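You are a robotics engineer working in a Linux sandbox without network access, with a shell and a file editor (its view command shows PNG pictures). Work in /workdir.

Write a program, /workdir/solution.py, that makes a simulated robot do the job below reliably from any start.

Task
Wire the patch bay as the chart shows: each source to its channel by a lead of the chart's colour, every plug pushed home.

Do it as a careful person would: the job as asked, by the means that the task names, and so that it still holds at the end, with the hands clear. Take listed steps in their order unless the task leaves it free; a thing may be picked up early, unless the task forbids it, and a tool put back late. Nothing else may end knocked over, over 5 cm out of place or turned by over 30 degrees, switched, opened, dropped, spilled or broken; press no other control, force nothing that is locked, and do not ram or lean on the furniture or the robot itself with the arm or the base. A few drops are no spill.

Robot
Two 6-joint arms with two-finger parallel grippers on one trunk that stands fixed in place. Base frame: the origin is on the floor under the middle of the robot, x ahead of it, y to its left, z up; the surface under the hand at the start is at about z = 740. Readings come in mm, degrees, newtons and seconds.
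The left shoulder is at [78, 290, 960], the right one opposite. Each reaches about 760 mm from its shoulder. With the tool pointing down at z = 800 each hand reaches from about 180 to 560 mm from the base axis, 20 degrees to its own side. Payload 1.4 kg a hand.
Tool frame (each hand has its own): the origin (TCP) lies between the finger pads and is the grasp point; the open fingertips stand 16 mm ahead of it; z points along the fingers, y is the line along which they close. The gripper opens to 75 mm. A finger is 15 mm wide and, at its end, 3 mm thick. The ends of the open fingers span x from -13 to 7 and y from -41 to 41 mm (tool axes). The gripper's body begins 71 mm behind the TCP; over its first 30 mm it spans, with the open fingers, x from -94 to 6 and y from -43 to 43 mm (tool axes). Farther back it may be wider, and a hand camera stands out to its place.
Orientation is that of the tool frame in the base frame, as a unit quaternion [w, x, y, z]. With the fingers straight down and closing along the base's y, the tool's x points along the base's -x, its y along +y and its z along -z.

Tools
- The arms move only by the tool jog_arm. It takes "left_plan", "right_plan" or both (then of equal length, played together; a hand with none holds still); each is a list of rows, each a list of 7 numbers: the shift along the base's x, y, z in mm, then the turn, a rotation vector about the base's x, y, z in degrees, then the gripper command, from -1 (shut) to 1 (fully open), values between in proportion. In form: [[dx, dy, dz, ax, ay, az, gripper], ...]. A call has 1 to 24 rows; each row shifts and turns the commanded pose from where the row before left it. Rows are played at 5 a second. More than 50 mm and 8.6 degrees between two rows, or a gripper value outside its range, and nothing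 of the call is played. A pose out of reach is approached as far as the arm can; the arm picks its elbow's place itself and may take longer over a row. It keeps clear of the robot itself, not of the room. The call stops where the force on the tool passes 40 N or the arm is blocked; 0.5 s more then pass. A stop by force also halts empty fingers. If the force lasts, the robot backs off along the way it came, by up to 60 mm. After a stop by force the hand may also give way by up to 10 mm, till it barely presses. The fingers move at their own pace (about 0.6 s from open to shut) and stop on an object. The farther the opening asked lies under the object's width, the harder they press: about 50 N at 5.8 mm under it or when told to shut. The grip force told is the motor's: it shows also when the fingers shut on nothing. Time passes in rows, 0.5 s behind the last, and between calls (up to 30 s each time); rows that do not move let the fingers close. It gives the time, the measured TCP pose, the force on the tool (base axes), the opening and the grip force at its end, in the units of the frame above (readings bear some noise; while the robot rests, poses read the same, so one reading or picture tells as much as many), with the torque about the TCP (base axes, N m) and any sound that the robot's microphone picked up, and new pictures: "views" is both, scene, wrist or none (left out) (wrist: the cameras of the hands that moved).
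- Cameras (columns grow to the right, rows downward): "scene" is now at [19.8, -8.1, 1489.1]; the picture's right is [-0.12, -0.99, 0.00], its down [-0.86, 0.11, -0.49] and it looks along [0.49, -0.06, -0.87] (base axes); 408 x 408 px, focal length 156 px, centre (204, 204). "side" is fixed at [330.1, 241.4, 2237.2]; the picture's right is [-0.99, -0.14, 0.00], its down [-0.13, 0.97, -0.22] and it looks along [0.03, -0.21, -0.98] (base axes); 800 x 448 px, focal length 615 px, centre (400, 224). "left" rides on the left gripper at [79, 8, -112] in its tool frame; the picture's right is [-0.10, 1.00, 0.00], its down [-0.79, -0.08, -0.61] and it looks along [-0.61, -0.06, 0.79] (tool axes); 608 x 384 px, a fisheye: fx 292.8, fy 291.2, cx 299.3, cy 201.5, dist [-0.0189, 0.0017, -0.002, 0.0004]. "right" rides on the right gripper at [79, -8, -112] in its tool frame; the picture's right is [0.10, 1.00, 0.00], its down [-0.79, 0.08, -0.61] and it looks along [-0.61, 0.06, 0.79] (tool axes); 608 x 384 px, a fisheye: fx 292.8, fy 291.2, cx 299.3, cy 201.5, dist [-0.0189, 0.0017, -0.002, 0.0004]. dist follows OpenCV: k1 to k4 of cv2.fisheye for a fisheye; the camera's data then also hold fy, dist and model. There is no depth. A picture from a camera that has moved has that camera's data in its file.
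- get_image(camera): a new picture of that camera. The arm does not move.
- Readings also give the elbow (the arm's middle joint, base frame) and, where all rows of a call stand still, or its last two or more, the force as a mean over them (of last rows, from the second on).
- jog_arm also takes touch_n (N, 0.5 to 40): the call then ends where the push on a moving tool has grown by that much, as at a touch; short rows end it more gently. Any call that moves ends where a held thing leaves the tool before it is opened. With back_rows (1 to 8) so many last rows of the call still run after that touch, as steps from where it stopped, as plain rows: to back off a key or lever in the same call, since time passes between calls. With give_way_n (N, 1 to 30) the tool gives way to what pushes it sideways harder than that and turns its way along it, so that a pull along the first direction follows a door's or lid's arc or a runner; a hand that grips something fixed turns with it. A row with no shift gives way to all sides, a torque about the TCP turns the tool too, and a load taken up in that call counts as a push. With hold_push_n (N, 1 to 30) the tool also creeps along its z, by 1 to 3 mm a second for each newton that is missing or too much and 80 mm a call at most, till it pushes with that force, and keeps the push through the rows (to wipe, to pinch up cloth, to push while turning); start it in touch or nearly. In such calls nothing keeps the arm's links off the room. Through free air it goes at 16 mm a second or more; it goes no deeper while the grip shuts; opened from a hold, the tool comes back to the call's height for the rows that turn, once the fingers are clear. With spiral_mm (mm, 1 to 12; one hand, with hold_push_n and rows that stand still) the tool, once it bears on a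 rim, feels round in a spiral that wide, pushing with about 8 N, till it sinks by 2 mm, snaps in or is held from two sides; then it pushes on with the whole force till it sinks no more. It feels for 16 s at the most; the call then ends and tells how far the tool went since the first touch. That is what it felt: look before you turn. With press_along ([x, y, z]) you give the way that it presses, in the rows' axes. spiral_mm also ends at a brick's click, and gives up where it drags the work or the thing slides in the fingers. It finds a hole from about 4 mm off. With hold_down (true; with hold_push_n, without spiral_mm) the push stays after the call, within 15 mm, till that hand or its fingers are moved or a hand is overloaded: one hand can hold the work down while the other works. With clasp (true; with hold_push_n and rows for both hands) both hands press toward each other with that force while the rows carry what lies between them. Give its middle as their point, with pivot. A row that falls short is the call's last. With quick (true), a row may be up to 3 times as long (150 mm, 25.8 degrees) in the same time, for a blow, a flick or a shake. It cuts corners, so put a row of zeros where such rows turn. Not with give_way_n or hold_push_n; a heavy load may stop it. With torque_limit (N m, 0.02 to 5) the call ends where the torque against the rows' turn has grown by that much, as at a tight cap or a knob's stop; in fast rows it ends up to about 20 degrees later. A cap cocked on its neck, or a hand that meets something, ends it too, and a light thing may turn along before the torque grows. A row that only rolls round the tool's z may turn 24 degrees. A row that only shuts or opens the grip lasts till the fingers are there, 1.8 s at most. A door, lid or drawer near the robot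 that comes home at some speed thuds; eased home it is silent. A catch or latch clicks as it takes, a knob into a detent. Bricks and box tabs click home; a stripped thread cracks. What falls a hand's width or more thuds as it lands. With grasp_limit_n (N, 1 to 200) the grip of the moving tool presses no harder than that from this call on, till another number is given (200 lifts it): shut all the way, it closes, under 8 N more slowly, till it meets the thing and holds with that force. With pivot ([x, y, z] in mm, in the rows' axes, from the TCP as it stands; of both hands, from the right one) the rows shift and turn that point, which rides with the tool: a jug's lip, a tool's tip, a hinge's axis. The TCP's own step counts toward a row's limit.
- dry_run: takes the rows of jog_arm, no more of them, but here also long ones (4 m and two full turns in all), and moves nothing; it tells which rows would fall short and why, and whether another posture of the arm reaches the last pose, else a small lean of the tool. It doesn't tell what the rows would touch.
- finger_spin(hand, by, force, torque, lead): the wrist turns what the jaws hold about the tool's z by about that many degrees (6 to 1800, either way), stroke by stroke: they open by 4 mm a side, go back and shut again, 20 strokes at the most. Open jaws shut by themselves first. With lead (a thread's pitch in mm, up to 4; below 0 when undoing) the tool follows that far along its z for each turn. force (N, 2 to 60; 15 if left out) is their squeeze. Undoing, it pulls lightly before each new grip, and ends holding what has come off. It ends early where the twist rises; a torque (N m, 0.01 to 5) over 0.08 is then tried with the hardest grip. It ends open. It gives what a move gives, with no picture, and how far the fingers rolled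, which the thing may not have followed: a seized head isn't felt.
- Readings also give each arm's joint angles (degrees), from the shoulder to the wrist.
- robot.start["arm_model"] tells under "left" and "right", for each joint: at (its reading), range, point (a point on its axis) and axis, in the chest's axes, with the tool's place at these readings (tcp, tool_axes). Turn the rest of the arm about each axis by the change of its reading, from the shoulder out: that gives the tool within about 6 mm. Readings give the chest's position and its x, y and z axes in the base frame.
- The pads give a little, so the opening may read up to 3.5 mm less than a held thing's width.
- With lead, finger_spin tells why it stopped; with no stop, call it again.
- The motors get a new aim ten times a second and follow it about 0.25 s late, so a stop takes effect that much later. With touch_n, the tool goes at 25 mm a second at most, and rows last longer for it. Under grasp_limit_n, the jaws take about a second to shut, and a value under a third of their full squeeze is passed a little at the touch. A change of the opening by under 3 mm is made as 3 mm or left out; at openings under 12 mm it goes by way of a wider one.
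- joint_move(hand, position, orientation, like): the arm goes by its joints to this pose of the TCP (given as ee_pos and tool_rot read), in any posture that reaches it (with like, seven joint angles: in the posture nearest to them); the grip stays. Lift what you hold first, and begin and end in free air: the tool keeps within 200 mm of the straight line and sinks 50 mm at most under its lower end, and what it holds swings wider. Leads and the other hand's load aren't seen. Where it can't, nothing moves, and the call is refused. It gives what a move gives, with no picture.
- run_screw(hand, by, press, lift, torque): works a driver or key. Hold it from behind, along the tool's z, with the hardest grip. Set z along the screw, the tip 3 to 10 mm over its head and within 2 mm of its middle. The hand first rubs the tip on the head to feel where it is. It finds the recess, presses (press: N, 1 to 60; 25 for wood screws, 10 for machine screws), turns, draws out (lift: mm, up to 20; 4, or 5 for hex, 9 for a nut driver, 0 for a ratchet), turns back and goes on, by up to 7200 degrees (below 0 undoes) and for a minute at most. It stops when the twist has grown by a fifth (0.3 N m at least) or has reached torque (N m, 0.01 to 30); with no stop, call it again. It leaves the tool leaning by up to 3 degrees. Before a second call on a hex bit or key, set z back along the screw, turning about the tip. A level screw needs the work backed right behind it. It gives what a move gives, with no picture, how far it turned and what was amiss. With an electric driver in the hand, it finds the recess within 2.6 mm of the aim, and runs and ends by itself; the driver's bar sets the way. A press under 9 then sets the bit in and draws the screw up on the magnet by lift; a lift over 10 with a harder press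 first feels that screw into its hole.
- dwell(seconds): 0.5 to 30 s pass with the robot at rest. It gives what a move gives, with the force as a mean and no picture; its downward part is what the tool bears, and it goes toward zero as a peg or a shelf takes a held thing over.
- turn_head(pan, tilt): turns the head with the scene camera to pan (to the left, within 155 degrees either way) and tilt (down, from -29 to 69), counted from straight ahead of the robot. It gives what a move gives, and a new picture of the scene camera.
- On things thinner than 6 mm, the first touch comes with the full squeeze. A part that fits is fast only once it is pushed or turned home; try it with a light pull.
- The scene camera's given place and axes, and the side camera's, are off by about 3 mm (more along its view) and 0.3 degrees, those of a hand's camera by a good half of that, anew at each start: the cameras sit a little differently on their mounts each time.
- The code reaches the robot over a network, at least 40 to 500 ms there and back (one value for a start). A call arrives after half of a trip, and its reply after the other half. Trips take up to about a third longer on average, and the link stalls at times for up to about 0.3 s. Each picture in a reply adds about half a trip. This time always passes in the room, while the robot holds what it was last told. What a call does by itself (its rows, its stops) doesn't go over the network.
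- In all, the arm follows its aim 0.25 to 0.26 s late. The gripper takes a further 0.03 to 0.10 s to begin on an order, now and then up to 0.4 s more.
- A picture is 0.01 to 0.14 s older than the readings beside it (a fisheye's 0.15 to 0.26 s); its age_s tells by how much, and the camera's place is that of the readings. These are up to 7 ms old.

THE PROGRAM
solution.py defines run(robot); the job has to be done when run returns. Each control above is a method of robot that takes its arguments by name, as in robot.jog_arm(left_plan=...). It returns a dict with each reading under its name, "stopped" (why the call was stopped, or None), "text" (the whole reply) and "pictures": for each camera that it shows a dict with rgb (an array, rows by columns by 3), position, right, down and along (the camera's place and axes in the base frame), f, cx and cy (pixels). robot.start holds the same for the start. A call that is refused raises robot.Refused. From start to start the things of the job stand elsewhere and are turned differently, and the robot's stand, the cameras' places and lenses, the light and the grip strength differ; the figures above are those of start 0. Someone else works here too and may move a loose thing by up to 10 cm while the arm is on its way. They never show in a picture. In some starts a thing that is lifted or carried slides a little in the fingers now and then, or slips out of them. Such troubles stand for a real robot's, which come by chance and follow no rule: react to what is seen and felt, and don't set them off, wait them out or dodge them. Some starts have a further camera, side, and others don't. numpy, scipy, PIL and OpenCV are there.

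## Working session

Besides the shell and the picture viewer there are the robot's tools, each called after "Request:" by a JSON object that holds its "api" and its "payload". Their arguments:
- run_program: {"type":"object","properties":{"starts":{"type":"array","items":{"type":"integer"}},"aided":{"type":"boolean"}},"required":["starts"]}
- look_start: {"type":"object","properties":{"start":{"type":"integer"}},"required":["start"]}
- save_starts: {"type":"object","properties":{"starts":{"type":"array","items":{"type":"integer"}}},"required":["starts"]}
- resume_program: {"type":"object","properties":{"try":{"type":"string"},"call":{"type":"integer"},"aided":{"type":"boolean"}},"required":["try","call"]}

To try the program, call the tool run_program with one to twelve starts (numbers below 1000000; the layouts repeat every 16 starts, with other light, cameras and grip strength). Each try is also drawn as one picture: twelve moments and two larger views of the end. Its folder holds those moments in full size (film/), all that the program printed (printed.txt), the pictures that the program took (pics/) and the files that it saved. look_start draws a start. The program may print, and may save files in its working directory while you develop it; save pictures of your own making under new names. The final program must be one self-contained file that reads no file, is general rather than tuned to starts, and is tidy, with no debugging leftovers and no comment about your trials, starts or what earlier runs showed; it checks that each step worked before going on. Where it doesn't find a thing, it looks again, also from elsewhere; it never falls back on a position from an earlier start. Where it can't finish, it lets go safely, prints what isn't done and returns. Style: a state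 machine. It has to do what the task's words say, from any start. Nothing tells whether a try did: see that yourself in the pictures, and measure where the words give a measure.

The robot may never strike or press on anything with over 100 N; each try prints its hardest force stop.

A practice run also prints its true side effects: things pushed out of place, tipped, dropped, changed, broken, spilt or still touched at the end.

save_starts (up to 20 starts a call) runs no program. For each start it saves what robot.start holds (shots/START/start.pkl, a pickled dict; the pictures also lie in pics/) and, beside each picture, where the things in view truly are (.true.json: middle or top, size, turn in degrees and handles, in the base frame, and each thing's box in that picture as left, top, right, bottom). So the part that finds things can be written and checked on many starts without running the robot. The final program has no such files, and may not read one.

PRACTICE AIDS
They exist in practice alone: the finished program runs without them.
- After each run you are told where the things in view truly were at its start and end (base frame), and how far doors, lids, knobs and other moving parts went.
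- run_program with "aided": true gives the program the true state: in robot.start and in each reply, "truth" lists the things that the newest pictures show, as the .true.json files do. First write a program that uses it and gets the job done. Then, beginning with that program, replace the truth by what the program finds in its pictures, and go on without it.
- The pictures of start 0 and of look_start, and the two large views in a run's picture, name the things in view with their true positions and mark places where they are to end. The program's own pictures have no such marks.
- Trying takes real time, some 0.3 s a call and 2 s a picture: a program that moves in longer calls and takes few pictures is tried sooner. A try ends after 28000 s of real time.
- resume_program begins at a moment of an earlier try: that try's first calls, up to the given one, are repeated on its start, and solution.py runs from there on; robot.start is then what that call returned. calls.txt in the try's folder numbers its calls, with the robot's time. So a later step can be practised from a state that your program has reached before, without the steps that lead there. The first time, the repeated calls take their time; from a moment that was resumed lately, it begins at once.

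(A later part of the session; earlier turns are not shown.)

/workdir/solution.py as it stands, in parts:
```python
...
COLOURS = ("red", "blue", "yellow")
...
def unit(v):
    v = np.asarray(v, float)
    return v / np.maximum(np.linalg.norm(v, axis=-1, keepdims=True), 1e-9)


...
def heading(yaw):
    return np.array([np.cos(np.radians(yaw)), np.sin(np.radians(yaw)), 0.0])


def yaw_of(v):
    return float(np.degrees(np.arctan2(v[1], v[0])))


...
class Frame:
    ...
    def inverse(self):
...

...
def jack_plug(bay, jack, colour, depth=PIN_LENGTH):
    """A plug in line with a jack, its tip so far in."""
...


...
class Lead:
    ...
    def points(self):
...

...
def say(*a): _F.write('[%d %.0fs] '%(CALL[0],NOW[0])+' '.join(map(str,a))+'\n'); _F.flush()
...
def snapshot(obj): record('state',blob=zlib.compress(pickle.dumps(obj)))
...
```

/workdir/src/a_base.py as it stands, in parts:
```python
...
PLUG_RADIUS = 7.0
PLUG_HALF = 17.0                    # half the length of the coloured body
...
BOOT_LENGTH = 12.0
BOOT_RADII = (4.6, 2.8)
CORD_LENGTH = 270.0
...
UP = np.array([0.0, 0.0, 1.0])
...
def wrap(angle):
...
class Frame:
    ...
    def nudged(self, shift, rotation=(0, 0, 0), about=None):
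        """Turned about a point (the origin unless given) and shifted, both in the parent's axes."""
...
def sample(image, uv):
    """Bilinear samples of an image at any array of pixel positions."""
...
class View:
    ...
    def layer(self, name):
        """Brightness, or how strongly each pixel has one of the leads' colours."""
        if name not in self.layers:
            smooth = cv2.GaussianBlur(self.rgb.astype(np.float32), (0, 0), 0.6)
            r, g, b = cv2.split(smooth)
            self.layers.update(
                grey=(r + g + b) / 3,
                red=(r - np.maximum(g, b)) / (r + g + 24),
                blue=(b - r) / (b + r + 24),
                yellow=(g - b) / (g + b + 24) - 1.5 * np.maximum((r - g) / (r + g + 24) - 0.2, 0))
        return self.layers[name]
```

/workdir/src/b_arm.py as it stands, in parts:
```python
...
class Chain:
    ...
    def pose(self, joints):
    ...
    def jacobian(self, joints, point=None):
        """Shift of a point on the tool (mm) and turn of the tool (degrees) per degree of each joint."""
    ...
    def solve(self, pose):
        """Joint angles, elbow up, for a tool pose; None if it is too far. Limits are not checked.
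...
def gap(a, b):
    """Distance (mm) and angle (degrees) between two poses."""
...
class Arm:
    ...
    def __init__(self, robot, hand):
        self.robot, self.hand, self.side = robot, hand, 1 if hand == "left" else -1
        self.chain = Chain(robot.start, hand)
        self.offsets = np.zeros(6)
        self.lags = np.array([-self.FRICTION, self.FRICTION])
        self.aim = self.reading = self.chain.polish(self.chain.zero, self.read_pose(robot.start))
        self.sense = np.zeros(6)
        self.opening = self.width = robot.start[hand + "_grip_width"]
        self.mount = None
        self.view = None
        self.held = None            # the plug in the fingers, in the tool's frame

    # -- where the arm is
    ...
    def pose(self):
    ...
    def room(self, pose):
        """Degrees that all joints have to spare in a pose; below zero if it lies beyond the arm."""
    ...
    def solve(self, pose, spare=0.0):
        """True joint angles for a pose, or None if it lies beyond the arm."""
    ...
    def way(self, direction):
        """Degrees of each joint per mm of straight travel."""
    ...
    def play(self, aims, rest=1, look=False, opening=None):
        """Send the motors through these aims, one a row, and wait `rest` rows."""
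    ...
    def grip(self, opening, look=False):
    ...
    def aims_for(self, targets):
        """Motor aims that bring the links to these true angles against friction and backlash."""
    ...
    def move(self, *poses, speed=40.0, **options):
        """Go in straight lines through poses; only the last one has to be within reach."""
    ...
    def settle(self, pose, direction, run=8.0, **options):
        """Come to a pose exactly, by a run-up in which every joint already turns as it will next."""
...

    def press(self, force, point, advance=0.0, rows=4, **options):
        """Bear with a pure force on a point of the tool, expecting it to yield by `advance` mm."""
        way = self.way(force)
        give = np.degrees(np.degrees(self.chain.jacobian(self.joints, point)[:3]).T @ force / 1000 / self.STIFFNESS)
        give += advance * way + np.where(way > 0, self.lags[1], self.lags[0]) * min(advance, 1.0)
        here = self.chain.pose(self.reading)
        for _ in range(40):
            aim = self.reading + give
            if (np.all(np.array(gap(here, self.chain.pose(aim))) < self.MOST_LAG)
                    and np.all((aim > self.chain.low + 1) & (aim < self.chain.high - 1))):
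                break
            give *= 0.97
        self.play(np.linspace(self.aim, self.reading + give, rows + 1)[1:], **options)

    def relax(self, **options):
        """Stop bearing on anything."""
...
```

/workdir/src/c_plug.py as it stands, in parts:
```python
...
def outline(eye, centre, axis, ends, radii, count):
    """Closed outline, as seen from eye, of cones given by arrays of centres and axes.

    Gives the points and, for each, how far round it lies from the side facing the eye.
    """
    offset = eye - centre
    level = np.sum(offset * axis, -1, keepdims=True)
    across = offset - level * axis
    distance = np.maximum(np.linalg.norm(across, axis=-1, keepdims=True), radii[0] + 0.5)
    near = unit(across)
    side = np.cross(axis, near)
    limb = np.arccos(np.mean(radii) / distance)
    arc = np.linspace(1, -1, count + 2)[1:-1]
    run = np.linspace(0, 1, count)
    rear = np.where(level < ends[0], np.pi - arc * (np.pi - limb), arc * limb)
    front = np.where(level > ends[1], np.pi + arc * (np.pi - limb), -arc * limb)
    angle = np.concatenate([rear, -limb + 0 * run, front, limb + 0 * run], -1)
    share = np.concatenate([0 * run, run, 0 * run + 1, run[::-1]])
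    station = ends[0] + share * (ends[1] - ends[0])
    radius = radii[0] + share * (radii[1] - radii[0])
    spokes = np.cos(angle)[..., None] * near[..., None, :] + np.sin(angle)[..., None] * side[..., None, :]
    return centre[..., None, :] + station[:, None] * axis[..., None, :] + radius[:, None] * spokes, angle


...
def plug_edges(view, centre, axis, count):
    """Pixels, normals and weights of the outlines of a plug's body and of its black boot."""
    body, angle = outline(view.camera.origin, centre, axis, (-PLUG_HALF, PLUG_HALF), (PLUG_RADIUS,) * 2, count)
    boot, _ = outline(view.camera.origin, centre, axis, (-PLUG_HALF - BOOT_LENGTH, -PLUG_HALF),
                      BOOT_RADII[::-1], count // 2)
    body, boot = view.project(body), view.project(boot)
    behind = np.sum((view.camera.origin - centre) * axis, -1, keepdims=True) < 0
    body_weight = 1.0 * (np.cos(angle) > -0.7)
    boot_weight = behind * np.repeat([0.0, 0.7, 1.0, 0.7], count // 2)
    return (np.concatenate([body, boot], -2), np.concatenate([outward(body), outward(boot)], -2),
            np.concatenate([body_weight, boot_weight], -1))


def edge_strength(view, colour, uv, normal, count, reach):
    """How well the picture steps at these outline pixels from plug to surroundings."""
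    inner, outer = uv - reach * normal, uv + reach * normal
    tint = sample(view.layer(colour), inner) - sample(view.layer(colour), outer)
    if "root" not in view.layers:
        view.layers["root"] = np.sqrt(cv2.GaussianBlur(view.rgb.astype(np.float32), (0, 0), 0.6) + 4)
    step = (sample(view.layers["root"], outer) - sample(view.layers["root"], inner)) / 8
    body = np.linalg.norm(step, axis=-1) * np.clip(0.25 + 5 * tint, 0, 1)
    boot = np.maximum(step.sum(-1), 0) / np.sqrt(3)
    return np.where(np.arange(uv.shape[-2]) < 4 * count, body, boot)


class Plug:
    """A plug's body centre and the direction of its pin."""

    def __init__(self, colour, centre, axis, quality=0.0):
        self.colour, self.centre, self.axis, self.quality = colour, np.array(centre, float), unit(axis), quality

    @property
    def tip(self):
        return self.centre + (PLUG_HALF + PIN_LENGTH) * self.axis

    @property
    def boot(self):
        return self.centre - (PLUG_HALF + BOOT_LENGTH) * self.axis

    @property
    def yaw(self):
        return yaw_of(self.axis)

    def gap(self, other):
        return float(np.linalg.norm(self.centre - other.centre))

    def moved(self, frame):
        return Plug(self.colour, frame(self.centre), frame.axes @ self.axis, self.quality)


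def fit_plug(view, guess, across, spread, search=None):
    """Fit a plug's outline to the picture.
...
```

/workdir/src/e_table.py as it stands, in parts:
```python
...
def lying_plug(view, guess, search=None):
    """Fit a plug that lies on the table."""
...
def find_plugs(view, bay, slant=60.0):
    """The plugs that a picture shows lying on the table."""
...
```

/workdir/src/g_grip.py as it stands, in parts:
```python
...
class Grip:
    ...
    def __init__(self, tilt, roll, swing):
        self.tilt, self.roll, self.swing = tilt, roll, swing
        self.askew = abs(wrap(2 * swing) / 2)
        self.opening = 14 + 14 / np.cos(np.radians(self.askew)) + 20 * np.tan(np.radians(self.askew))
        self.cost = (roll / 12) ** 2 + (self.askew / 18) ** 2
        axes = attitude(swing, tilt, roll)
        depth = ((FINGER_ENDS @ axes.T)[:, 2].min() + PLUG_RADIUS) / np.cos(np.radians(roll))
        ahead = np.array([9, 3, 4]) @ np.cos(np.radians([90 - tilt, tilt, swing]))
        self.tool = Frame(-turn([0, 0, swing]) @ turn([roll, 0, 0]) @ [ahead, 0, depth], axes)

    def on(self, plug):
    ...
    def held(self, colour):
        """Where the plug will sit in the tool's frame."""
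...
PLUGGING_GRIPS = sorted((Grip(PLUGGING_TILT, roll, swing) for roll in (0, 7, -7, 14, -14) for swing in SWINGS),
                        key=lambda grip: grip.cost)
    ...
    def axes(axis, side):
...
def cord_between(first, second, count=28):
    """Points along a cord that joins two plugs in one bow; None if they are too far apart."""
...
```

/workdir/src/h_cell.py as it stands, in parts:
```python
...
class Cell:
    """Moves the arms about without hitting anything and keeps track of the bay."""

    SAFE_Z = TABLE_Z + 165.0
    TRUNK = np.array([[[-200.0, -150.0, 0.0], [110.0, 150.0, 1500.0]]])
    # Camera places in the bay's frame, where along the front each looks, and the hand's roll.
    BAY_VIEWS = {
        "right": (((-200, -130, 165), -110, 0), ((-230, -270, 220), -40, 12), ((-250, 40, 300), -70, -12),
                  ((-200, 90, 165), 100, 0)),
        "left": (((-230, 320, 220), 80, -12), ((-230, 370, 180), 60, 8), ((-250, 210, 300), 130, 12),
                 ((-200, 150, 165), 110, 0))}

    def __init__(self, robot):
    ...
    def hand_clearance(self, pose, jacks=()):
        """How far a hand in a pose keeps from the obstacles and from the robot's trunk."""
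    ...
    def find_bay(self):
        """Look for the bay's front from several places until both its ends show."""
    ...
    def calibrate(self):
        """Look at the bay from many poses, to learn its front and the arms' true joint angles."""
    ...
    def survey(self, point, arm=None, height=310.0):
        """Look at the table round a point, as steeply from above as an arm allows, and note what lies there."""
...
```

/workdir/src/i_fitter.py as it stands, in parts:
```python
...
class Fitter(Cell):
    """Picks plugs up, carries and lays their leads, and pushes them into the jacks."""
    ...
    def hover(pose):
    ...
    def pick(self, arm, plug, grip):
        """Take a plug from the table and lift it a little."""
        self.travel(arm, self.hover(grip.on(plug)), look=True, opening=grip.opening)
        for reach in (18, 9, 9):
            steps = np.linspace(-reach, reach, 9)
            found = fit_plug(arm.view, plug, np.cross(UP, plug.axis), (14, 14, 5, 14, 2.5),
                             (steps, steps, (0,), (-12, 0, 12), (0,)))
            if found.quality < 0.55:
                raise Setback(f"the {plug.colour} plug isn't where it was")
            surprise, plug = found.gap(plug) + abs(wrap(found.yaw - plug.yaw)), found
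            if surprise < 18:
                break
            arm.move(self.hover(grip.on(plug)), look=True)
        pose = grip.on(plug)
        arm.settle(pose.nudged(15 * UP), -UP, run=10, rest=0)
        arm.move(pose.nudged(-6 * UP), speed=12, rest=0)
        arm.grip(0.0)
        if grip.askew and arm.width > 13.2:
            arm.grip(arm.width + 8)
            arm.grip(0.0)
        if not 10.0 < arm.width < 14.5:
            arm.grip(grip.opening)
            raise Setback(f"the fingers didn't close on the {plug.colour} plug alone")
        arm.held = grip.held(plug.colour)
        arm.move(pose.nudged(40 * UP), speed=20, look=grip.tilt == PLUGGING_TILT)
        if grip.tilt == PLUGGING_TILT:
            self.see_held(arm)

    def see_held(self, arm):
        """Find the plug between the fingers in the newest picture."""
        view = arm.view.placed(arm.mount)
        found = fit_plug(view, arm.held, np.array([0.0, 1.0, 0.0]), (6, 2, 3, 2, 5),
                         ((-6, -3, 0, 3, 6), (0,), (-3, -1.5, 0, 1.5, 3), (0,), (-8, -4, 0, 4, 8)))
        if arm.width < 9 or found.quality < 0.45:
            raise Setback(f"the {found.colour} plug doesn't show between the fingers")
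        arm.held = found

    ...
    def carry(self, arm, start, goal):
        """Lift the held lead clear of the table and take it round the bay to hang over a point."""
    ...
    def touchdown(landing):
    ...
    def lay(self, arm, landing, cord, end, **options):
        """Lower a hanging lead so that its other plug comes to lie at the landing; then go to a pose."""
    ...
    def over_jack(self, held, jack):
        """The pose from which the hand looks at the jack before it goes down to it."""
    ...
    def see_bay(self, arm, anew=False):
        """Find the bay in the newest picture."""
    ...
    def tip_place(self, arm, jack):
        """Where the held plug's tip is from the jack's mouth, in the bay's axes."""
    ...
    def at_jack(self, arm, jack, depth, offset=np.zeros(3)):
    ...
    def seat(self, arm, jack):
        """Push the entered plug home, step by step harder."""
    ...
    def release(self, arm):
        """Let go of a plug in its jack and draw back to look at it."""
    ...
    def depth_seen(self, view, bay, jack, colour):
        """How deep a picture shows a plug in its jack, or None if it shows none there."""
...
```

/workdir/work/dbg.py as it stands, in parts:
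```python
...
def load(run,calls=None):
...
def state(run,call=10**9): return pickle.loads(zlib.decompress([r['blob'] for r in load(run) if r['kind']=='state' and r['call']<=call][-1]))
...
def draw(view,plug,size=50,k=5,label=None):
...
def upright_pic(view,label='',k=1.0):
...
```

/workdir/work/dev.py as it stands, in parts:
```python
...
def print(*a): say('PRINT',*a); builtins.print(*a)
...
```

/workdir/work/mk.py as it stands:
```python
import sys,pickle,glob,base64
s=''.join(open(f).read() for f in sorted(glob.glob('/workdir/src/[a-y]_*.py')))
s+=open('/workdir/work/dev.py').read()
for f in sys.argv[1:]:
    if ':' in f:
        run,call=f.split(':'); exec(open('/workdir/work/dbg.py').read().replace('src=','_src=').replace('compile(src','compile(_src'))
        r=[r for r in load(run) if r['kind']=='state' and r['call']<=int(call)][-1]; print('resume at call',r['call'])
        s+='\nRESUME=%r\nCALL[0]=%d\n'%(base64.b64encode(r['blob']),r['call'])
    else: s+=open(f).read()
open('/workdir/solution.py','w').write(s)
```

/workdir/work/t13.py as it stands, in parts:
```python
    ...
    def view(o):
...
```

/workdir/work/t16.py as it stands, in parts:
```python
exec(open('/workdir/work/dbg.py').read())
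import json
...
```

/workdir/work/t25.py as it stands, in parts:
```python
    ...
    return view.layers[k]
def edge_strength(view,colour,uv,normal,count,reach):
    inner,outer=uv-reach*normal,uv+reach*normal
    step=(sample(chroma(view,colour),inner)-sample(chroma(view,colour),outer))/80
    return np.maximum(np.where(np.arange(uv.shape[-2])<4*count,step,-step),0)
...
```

View /workdir/work/m.png

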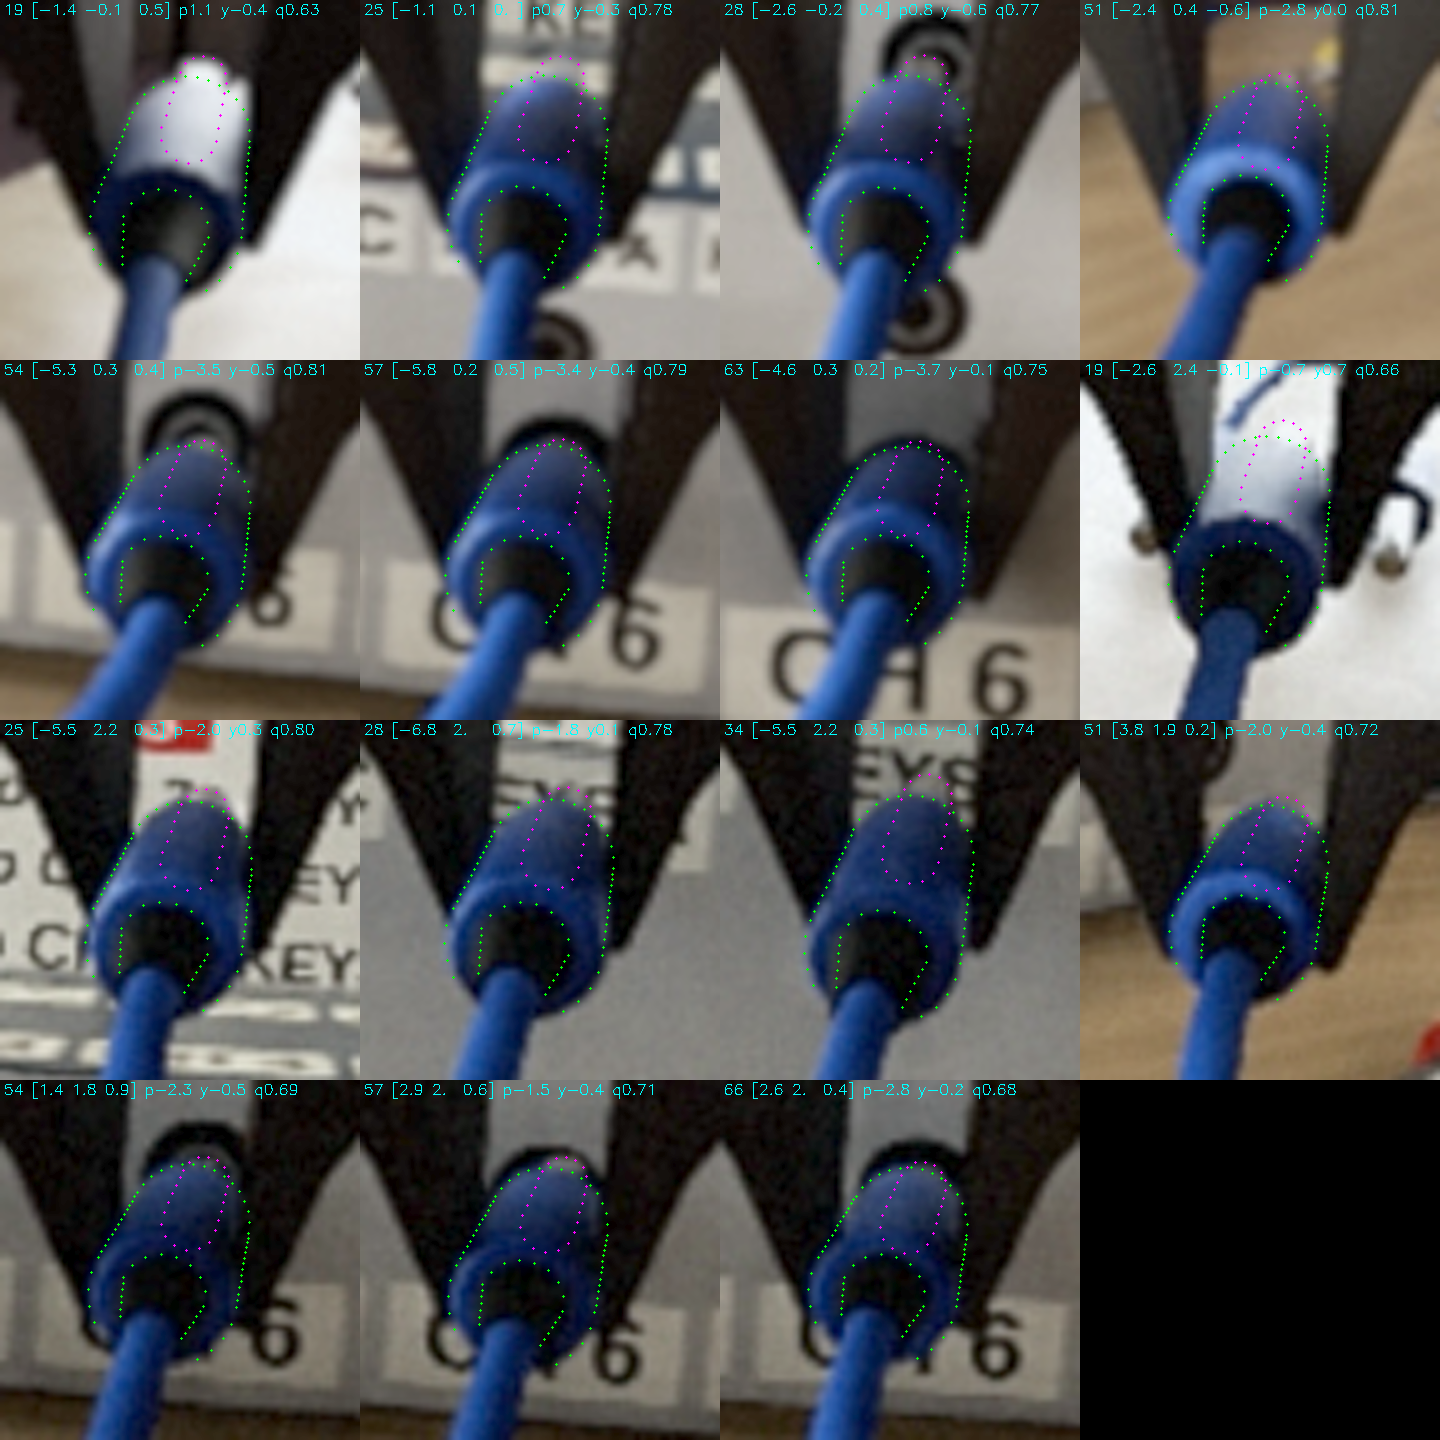

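```bash
cd /workdir && tail -4 runs/012_start3/out.txt | cut -c1-250; cat work/t16.py; cat > work/t26.py <<'E'
exec(open('/workdir/work/dbg.py').read())
c=state('012_start3')
r=[r for r in load('012_start3') if r['kind']=='call' and r['view'] is not None][-1]
v=r['view']
p=min((p for l in c.leads for p in l.plugs),key=lambda p:np.linalg.norm(p.centre-r['pose'].origin))
steps=np.linspace(-18,18,9)
f=fit_plug(v,p,np.cross(UP,p.axis),(14,14,5,14,2.5),(steps,steps,(0,),(-12,0,12),(0,)))
print(p.centre,p.yaw,f.centre,f.yaw,f.quality)
cv2.imwrite('work/m.png',np.hstack([cv2.resize(upright_pic(v),(792,500)),draw(v,p,83,3)[:498].repeat(1,0).copy()[np.minimum(np.arange(500),497)],draw(v,f,83,3)[np.minimum(np.arange(500),497)]])[...,::-1])
E
python work/t26.py
```

```text
[12 42s]   l travel/step_aside/travel/move [ 300.5  478.8 1008.2] [15.1 15.  -0. ] lag [-0.7  1.2 -1.4  1.3 -0.7 -0.9] F [-2.3, -3.8, -2.6] w 0.0   
[13 46s]   r survey/look_from/travel/move [348.1  26.1 947.6] [-1.4  4.7 -0.1] lag [ 0.1  1.2 -0.6  0.2 -0.7  0. ] F [-5.39, -6.14, -2.6] w 0.0 PIC  
[13 46s] LEADS b(366,62,83)/(326,67,83) y(464,216,-95)/(421,226,-97) r(537,266,-92)/(497,263,-91) r(369,-197,82)/(330,-190,82) b(380,234,-101)/(341,239,-104)
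[14 53s]   r _run_code/pick/travel/move [367.   58.9 801.7] [83.  41.8  0.1] lag [-0.4  1.2  0.9 -0.9 -0.9 -0.8] F [-0.46, 0.63, 2.24] w 28.0 PIC  
exec(open('/workdir/work/dbg.py').read())
import json
ims=[]
for run in sorted(glob.glob('/workdir/runs/01[01]_*')):
    s=int(run.split('start')[-1]); T={}
    for f in glob.glob(f'/workdir/shots/{s}/pics/*.true.json'):
        j=json.load(open(f))
        for t in (j if isinstance(j,list) else j['things']):
            if 'plug' in t['name']: T[tuple(t['centre'])]=t['name'][0]
    c=state(run); V=[r for r in load(run) if r['kind']=='survey'][0]['views']
    A=[]
    for i,v in enumerate(V):
        L=find_leads(v,c.bay); im=v.rgb.copy()
        for l in L:
            A.append((i,l))
            for p in l.plugs: cv2.arrowedLine(im,*[tuple(np.round(v.project(x)).astype(int).tolist()) for x in (p.centre,p.tip)],(0,255,0) if len(l.plugs)==2 else (255,255,255),1,tipLength=.3)
            for q in v.project(l.cord): cv2.circle(im,tuple(np.round(q).astype(int).tolist()),1,(255,0,255),-1)
        cv2.imwrite('/tmp/v_%d_%d.png'%(s,i),im[::-1,::-1,::-1])
    K=[]
    for i,l in sorted(A,key=lambda a:(-len(a[1].plugs),a[1].slant)):
        if not any(m.colour==l.colour and all(min(p.gap(q) for q in m.plugs)<35 for p in l.plugs) for _,m in K): K.append((i,l))
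    pickle.dump([l for _,l in K] and [(l.colour,[(p.centre,p.axis) for p in l.plugs],l.cord) for _,l in K],open('/workdir/work/leads%d.pkl'%s,'wb'))
    err=[]
    for i,l in K:
        TT=[np.array(k) for k,n in T.items() if n==l.colour[0] and np.linalg.norm(np.array(k)-np.mean([p.centre for p in l.plugs],0))<50]
        if len(TT)==2 and len(l.plugs)==2: err.append('%d:%d,%d'%(i,*(np.mean([p.centre+9*p.axis for p in l.plugs],0)-np.mean(TT,0))[:2]))
    print(s,'pairs',sum(len(l.plugs)==2 for _,l in K),'singles',[(i,l.colour[0],*l.plugs[0].centre[:2].astype(int).tolist(),round(l.plugs[0].quality,2)) for i,l in K if len(l.plugs)==1],'maxslant %d'%max(l.slant for _,l in K if len(l.plugs)==2),' '.join(err))
[366.47  62.4  746.75] 83.47730379473046 [361.96  71.14 743.08] 82.12661853480257 0.53557098451143
```

View /workdir/work/m.png

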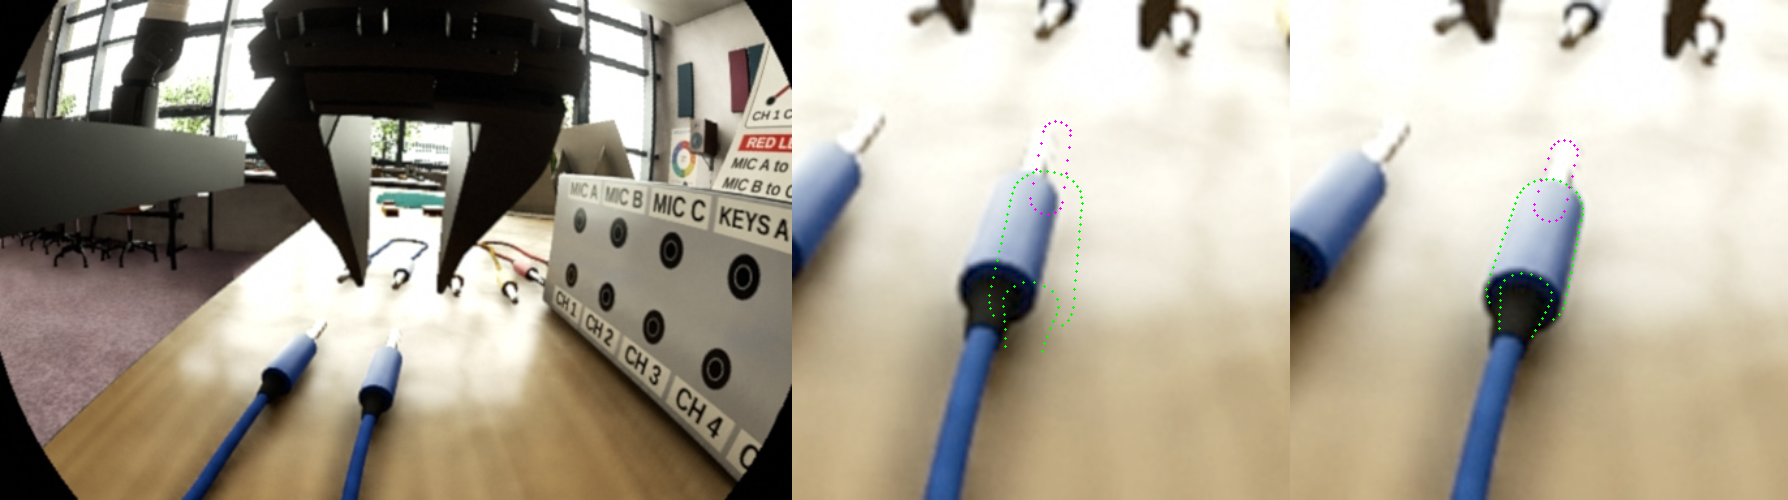

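```bash
cd /workdir && cat > work/t27.py <<'E'
exec(open('/workdir/work/dbg.py').read())
BOOT_RADII=(4.0,2.8)
np.seterr(all='ignore')
old=edge_strength
def chroma(view,colour):
    k='chroma '+colour
    if k not in view.layers:
        r,g,b=cv2.split(cv2.GaussianBlur(view.rgb.astype(np.float32),(0,0),0.6))
        view.layers[k]={'blue':b-r,'red':r-g,'yellow':g-b}[colour]
    return view.layers[k]
def new(view,colour,uv,normal,count,reach):
    inner,outer=uv-reach*normal,uv+reach*normal
    step=(sample(chroma(view,colour),inner)-sample(chroma(view,colour),outer))/80
    return np.maximum(np.where(np.arange(uv.shape[-2])<4*count,step,-step),0)
def hyb(view,colour,uv,normal,count,reach):
    inner,outer=uv-reach*normal,uv+reach*normal
    step=(sample(chroma(view,colour),inner)-sample(chroma(view,colour),outer))/80
    dark=(sample(view.layer('grey'),outer)-sample(view.layer('grey'),inner))/160
    return np.maximum(np.where(np.arange(uv.shape[-2])<4*count,step,np.maximum(-step,0)+np.maximum(dark,0)),0)
res={}
for run in sorted(glob.glob('/workdir/runs/01[01]_*'))[:8]:
    c=state(run); V=[r for r in load(run) if r['kind']=='survey'][0]['views']
    for v in V:
        edge_strength=old; P=find_plugs(v,c.bay)
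        for name,f in (('old',old),('new',new),('hyb',hyb)):
            edge_strength=f
            for p in P:
                q=lying_plug(v,p); z=fit_plug(v,p,np.cross(UP,p.axis),(30,30,30,15,1))
                res.setdefault((name,p.colour),[]).append((q.quality,q.gap(p),abs(wrap(q.yaw-p.yaw)),z.centre[2]-747))
for k in sorted(res): a=np.array(res[k]); print(k,len(a),'q',np.percentile(a[:,0],[5,25,50]),'gap',np.percentile(a[:,1],[50,95]),'yaw',np.percentile(a[:,2],[50,95]),'z',np.percentile(a[:,3],[16,50,84]))
for run,calls in (('012_start0',(15,47)),('012_start6',(15,47)),('012_start3',(14,))):
    c=state(run)
    for r in load(run,calls):
        if r['kind']!='call': continue
        v=r['view']; G=PLUGGING_GRIPS[0]; f=r['pose'].nudged(-45*UP-10*np.cross(r['pose'].axes[:,1],UP))@G.tool.inverse; p=Plug('blue',f.origin*[1,1,0]+747*UP,f.axes[:,0]*[1,1,0])
        for name,f in (('old',old),('new',new),('hyb',hyb)):
            edge_strength=f; steps=np.linspace(-18,18,9)
            for sz in (20,2.5):
                q=fit_plug(v,p,np.cross(UP,p.axis),(14,14,sz,14,2.5),(steps,steps,(0,),(-12,0,12),(0,)))
                print(run,r['call'],name,sz,q.centre,'%.1f %.1f q %.2f'%(q.yaw,np.degrees(q.axis[2]),q.quality))
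E
python work/t27.py
```

```text
('hyb', 'blue') 133 q [0.8  0.86 0.89] gap [0.3  2.44] yaw [0.42 4.11] z [-18.31 -10.52  -3.65]
('hyb', 'red') 104 q [0.75 0.82 0.85] gap [0.52 2.94] yaw [1.06 9.49] z [-28.45 -13.22  -7.03]
('hyb', 'yellow') 106 q [0.75 0.83 0.86] gap [0.41 2.8 ] yaw [0.78 6.5 ] z [-26.25 -13.25  -6.15]
('new', 'blue') 133 q [0.71 0.74 0.88] gap [0.3  2.44] yaw [0.56 4.11] z [-19.34 -11.28  -4.1 ]
('new', 'red') 104 q [0.71 0.78 0.82] gap [0.53 2.94] yaw [1.02 9.49] z [-28.45 -14.94  -8.24]
('new', 'yellow') 106 q [0.72 0.8  0.85] gap [0.41 2.78] yaw [0.89 6.45] z [-26.2  -13.76  -6.36]
('old', 'blue') 133 q [0.73 0.83 0.88] gap [0.12 0.68] yaw [0.1  1.31] z [-17.48  -9.83  -2.95]
('old', 'red') 104 q [0.75 0.82 0.86] gap [0.12 1.04] yaw [0.35 3.6 ] z [-15.09  -8.72  -2.34]
('old', 'yellow') 106 q [0.64 0.84 0.87] gap [0.08 0.82] yaw [0.29 2.9 ] z [-8.96 -1.23  4.97]
012_start0 15 old 20 [321.57  -0.97 744.47] 112.9 -2.5 q 0.71
012_start0 15 old 2.5 [321.74  -1.28 744.67] 112.9 -2.6 q 0.71
012_start0 15 new 20 [322.12  -2.23 744.49] 112.2 0.1 q 0.83
012_start0 15 new 2.5 [322.25  -2.46 744.65] 112.2 -0.0 q 0.83
012_start0 15 hyb 20 [321.83  -1.33 744.8 ] 112.9 -2.8 q 0.82
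012_start0 15 hyb 2.5 [321.97  -1.56 744.95] 112.9 -2.9 q 0.82
012_start0 47 old 20 [ 334.86 -172.26  743.82] -68.3 1.0 q 0.87
012_start0 47 old 2.5 [ 334.62 -171.82  744.09] -68.3 0.8 q 0.87
012_start0 47 new 20 [ 335.09 -172.74  743.6 ] -68.5 1.4 q 0.88
012_start0 47 new 2.5 [ 334.95 -172.5   743.77] -68.5 1.3 q 0.88
012_start0 47 hyb 20 [ 334.87 -172.36  743.89] -68.5 1.1 q 0.90
012_start0 47 hyb 2.5 [ 334.73 -172.13  744.05] -68.5 1.0 q 0.90
012_start6 15 old 20 [410.62 -79.95 743.84] 97.9 -2.0 q 0.67
012_start6 15 old 2.5 [410.78 -80.52 744.19] 98.0 -2.2 q 0.67
012_start6 15 new 20 [411.82 -99.93 745.81] 87.6 5.1 q 0.34
012_start6 15 new 2.5 [ 411.95 -100.36  746.11] 87.7 4.9 q 0.34
012_start6 15 hyb 20 [411.92 -83.64 746.32] 99.9 -3.8 q 0.72
012_start6 15 hyb 2.5 [411.9  -83.55 746.28] 99.9 -3.8 q 0.72
012_start6 47 old 20 [ 403.87 -296.55  746.65] -44.3 -0.8 q 0.87
012_start6 47 old 2.5 [ 403.84 -296.52  746.68] -44.3 -0.8 q 0.87
012_start6 47 new 20 [ 406.17 -298.66  744.73] -43.9 0.0 q 0.88
012_start6 47 new 2.5 [ 406.04 -298.53  744.85] -43.9 -0.1 q 0.88
012_start6 47 hyb 20 [ 405.97 -298.48  744.91] -43.9 -0.1 q 0.90
012_start6 47 hyb 2.5 [ 405.85 -298.36  745.01] -43.9 -0.2 q 0.90
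012_start3 14 old 20 [361.65  68.26 745.08] 80.7 -4.3 q 0.49
012_start3 14 old 2.5 [361.61  67.69 745.41] 80.7 -4.4 q 0.48
012_start3 14 new 20 [361.69  70.08 743.37] 81.5 -0.2 q 0.83
012_start3 14 new 2.5 [361.67  69.68 743.6 ] 81.5 -0.4 q 0.82
012_start3 14 hyb 20 [361.88  69.74 744.35] 82.4 -3.5 q 0.77
012_start3 14 hyb 2.5 [361.87  69.29 744.62] 82.4 -3.6 q 0.76
```

```bash
cd /workdir && python - <<'E'
import re
p='src/c_plug.py'; s=open(p).read()
a=s.index('def edge_strength'); b=s.index('class Plug')
s=s[:a]+'''def edge_strength(view, colour, uv, normal, count, reach):
    """How well the plug's colour ends at the pixels of the body's outline and begins at those of the boot's."""
    step = (sample(view.chroma(colour), uv - reach * normal) - sample(view.chroma(colour), uv + reach * normal)) / 80
    return np.maximum(np.where(np.arange(uv.shape[-2]) < 4 * count, step, -step), 0)


'''+s[b:]
s=s.replace("radii[0] + 0.5)","max(radii) + 0.5)")
s=s.replace("""    body, angle = outline(view.camera.origin, centre, axis, (-PLUG_HALF, PLUG_HALF), (PLUG_RADIUS,) * 2, count)
""","""    half, radius = PLUG_HALF - 0.5, PLUG_RADIUS - 0.2       # the body's edges are rounded, and its colour fades there
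    body, angle = outline(view.camera.origin, centre, axis, (-half, half), (radius, radius), count)
""")
open(p,'w').write(s)
p='src/a_base.py'; s=open(p).read()
s=s.replace("BOOT_RADII = (4.6, 2.8)","BOOT_RADII = (4.0, 2.8)")
s=s.replace('''        return self.layers[name]
''','''        return self.layers[name]

    def chroma(self, colour):
        """A colour difference that is zero for greys; unlike a ratio, it keeps edges where they are."""
        if "chroma " + colour not in self.layers:
            r, g, b = cv2.split(cv2.GaussianBlur(self.rgb.astype(np.float32), (0, 0), 0.6))
            self.layers.update({"chroma red": r - g, "chroma blue": b - r, "chroma yellow": g - b})
        return self.layers["chroma " + colour]
''')
open(p,'w').write(s)
E
python work/t16.py; sed -i 's/^BOOT_RADII.*//' work/t25.py; python work/t25.py | awk 'NR%3==0'
```

```text
0 pairs 9 singles [] maxslant 44 1:-6,-9 2:-1,-8 4:-11,1 5:-9,-3 5:-5,-2
6 pairs 7 singles [(1, 'y', 419, 480, np.float64(0.62)), (5, 'r', 667, -506, np.float64(0.74)), (3, 'b', 605, -730, np.float64(0.65))] maxslant 38 0:0,-2 3:-7,-9 2:7,-5 5:-11,-10
1 pairs 9 singles [(4, 'r', 298, -303, np.float64(0.82)), (3, 'b', 566, -619, np.float64(0.7))] maxslant 54 0:17,-3 1:14,-9 5:10,-6 3:14,-3
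10 pairs 9 singles [(3, 'b', 575, -517, np.float64(0.68))] maxslant 43 0:-1,0 3:-3,0 2:2,-7 5:-6,-8 5:-5,-6
11 pairs 8 singles [(0, 'b', 346, 0, np.float64(0.77)), (0, 'b', 385, -6, np.float64(0.77))] maxslant 46 3:2,-10 2:5,0 5:9,0 5:16,4
12 pairs 9 singles [(0, 'r', 346, -345, np.float64(0.64))] maxslant 43 4:2,9 1:-13,5 5:4,12 5:5,15 0:-9,10
13 pairs 8 singles [(5, 'r', 667, -327, np.float64(0.8))] maxslant 45 3:7,8 2:0,16 0:-1,12 5:11,18
2 pairs 9 singles [] maxslant 47 1:-1,-7 3:-7,-7 0:1,-7 5:-2,-4 3:-3,-8
3 pairs 9 singles [] maxslant 46 3:0,0 1:0,-2 5:0,6 2:3,2 5:3,10
4 pairs 9 singles [] maxslant 40 0:-6,0 0:-9,0 3:-5,-4 5:-5,0 5:-3,3
5 pairs 8 singles [(2, 'y', 663, 318, np.float64(0.85))] maxslant 38 0:0,0 2:1,0 5:-2,0 3:1,-1 5:0,3
7 pairs 7 singles [(0, 'b', 287, 196, np.float64(0.91)), (0, 'b', 323, 214, np.float64(0.89)), (2, 'y', 701, 261, np.float64(0.79))] maxslant 45 4:7,10 2:-6,18 5:13,18 5:10,24
8 pairs 8 singles [(0, 'b', 302, 107, np.float64(0.94)), (3, 'b', 255, 102, np.float64(0.99))] maxslant 54 3:13,1 0:-10,19 3:24,8 3:30,14
9 pairs 8 singles [(0, 'y', 315, 60, np.float64(0.87)), (0, 'y', 351, 77, np.float64(0.92))] maxslant 44 3:9,0 0:6,5 2:11,8 5:16,9 5:16,14
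012_start0 27 [-5.2 -0.2  1.3] p0.9 y-0.6 q0.79 0.02
012_start0 30 [-6.2 -0.3  1.4] p0.8 y-0.6 q0.78 0.02
012_start0 37 [-5.9 -0.2  1.6] p1.1 y-0.3 q0.81 0.02
012_start0 52 [-6.6  0.3  0.6] p-3.3 y-0.3 q0.80 0.02
012_start0 57 [-9.2  0.1  1.6] p-3.3 y-0.4 q0.81 0.02
012_start0 63 [-8.1  0.2  1.2] p-3.6 y-0.1 q0.76 0.02
012_start6 27 [-10.    1.9   1.7] p-1.7 y0.2 q0.78 0.02
012_start6 34 [-9.   2.   1.3] p0.6 y-0.0 q0.74 0.02
012_start6 37 [-8.4  2.   0.9] p3.7 y-0.2 q0.76 0.02
012_start6 52 [-1.1  1.7  1.6] p-2.2 y-0.4 q0.69 0.02
012_start6 56 [-1.8  1.7  1.9] p-1.7 y-0.1 q0.70 0.02
012_start6 60 [-2.7  1.7  2.1] p-2.1 y-0.1 q0.73 0.02
012_start6 66 [-0.9  1.8  1.4] p-2.6 y-0.2 q0.70 0.02
```

```bash
cd /workdir && python - <<'E'
p='src/b_arm.py'; s=open(p).read()
s=s.replace('''    def press(self, force, point, advance=0.0, rows=4, **options):
        """Bear with a pure force on a point of the tool, expecting it to yield by `advance` mm."""
''','''    def press(self, force, point, advance=0.0, wiggle=0.0, rows=4, **options):
        """Bear with a pure force on a point of the tool, expecting it to yield by `advance` mm.

        With a wiggle, the tool then circles about that point by so many degrees, which frees a canted pin.
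        """
''')
s=s.replace('''        self.play(np.linspace(self.aim, self.reading + give, rows + 1)[1:], **options)
''','''        aims = list(np.linspace(self.aim, self.reading + give, rows + 1)[1:])
        if wiggle:
            across = unit(np.cross(UP, force))
            turns = np.hstack([np.zeros((2, 3)), wiggle * np.array([across, np.cross(unit(force), across)])])
            swings = np.linalg.solve(self.chain.jacobian(self.joints, point), turns.T)
            aims += [aims[-1] + size * swings @ heading(45 * row)[:2] for row, size in enumerate([0.5] + [1] * 8 + [0.5, 0])]
        self.play(aims, **options)
''')
s=s.replace('''        self.held = None            # the plug in the fingers, in the tool's frame
''','''        self.gripped = None         # where a plug was meant to sit in the fingers, in the tool's frame
        self.held = None            # where it was last seen to sit
''')
open(p,'w').write(s)
p='src/i_fitter.py'; s=open(p).read()
s=s.replace('''            steps = np.linspace(-reach, reach, 9)
            found = fit_plug(arm.view, plug, np.cross(UP, plug.axis), (14, 14, 5, 14, 2.5),
                             (steps, steps, (0,), (-12, 0, 12), (0,)))
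''','''            found = fit_plug(arm.view, plug, np.cross(UP, plug.axis), (14, 14, 1.2, 14, 1.5),
                             (np.arange(-reach, reach + 1, 3), np.arange(-reach, reach + 1, 1.5), (0,), (-14, -7, 0, 7, 14), (0,)))
''')
s=s.replace("arm.move(pose.nudged(-6 * UP), speed=12, rest=0)","arm.move(pose.nudged(-4 * UP), speed=12, rest=0)")
s=s.replace("        arm.held = grip.held(plug.colour)\n","        arm.gripped = arm.held = grip.held(plug.colour)\n")
s=s.replace('''        found = fit_plug(view, arm.held, np.array([0.0, 1.0, 0.0]), (6, 2, 3, 2, 5),
                         ((-6, -3, 0, 3, 6), (0,), (-3, -1.5, 0, 1.5, 3), (0,), (-8, -4, 0, 4, 8)))
''','''        found = fit_plug(view, arm.gripped, np.array([0.0, 1.0, 0.0]), (5, 3, 3, 0.7, 7),
                         ((-6, 0, 6), np.arange(-4, 5), np.arange(-7, 8), (0,), np.arange(-15, 16, 3)))
''')
open(p,'w').write(s)
p='src/g_grip.py'; s=open(p).read()
s=s.replace("np.array([9, 3, 4]) @","np.array([9, 3, 7]) @")
open(p,'w').write(s)
p='src/h_cell.py'; s=open(p).read()
s=s.replace("[110.0, 150.0, 1500.0]","[145.0, 150.0, 1500.0]")
open(p,'w').write(s)
E
cat > work/e10.py <<'E'
def best(c,arm,leads):
    o=[(g.cost,i,k,p,g) for i,l in enumerate(leads) for k,p in enumerate(l.plugs) for g in PLUGGING_GRIPS if arm.room(g.on(p))>2 and arm.room(c.hover(g.on(p)))>0 and c.hand_clearance(g.on(p))>5]
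    o=min(o,key=lambda x:x[:3]); return leads[o[1]],o[3],o[4]
def run(robot):
    c=Fitter(robot); c.find_bay(); c.calibrate(); say('cal',c.bay.origin,yaw_of(c.bay.axes[:,0])); R=c.right
    col=COLOURS[int(abs(robot.start['right_ee_pos'][1])*10)%3]
    c.survey(c.bay([-90,-310,0]),R); snapshot(c)
    lead,p,g=best(c,R,[l for l in c.leads if l.colour==col and len(l.plugs)==2 and c.bay.inverse(l.plugs[0].centre)[1]<-150])
    c.pick(R,p,g); c.leads.remove(lead); j=15
    land=Plug(col,c.bay([-100,-200,7]),c.bay.axes@heading(-30)); cord=cord_between(jack_plug(c.bay,j,col),land)
    c.carry(R,lead.points.mean(0),c.touchdown(land))
    c.lay(R,land,cord,c.over_jack(R.held,j),look=True); snapshot(c)
    c.see_bay(R,anew=True); c.see_held(R)
    lower=c.at_jack(R,j,-24); R.move(lower.nudged((R.pose.origin[2]-lower.origin[2])*UP),lower,speed=20,rest=0)
    for tw in ((0,0),(4,0),(0,4),(-4,0),(0,-4),(0,0)):
        say('TRIAL',tw)
        for _ in range(4):
            p=c.at_jack(R,j,-6); R.settle(p.nudged(np.zeros(3),c.seen_bay.axes@[0,*tw],p(R.held.tip)),c.seen_bay.axes[:,0],look=True)
            miss=c.tip_place(R,j)-[-6,0,0]
            if np.hypot(*miss[1:])<1.5 and abs(miss[0])<4: break
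        inward=c.seen_bay.axes[:,0]
        R.play([R.aim+step*R.way(inward) for step in np.linspace(0,14-miss[0],6)[1:]],look=True); c.tip_place(R,j)
        for F,adv,w in ((5,6,0),(7,4,0),(7,4,3),(7,4,3)):
            R.press(F*inward,R.pose(R.held.tip),advance=adv,wiggle=w,look=True); say('STEP',F,adv,w); d=c.tip_place(R,j)[0]
            if d>18: break
        if tw==(0,0) and CALL[0]>50: break
        R.relax(rest=0)
        R.play(R.aims_for([R.joints-s*R.way(inward) for s in np.linspace(0,d+16,8)[1:]]),look=True); c.tip_place(R,j)
    c.seat(R,j); c.release(R); c.see_bay(R); c.depth_seen(R.view,c.seen_bay,j,col); c.filled[j]=col
    c.survey(land.centre,R); say('wanted',land.centre,land.yaw); snapshot(c)
E
python work/mk.py work/e10.py && python -c "import ast;ast.parse(open('solution.py').read())"; python - <<'E'
import pickle
for s in range(16):
    d=pickle.load(open(f'/workdir/shots/{s}/start.pkl','rb')); print(s,int(abs(d['right_ee_pos'][1])*10)%3,end='; ')
E
```

```text
0 2; 1 2; 2 0; 3 2; 4 0; 5 2; 6 0; 7 2; 8 0; 9 1; 10 0; 11 2; 12 0; 13 2; 14 2; 15 2; 
```

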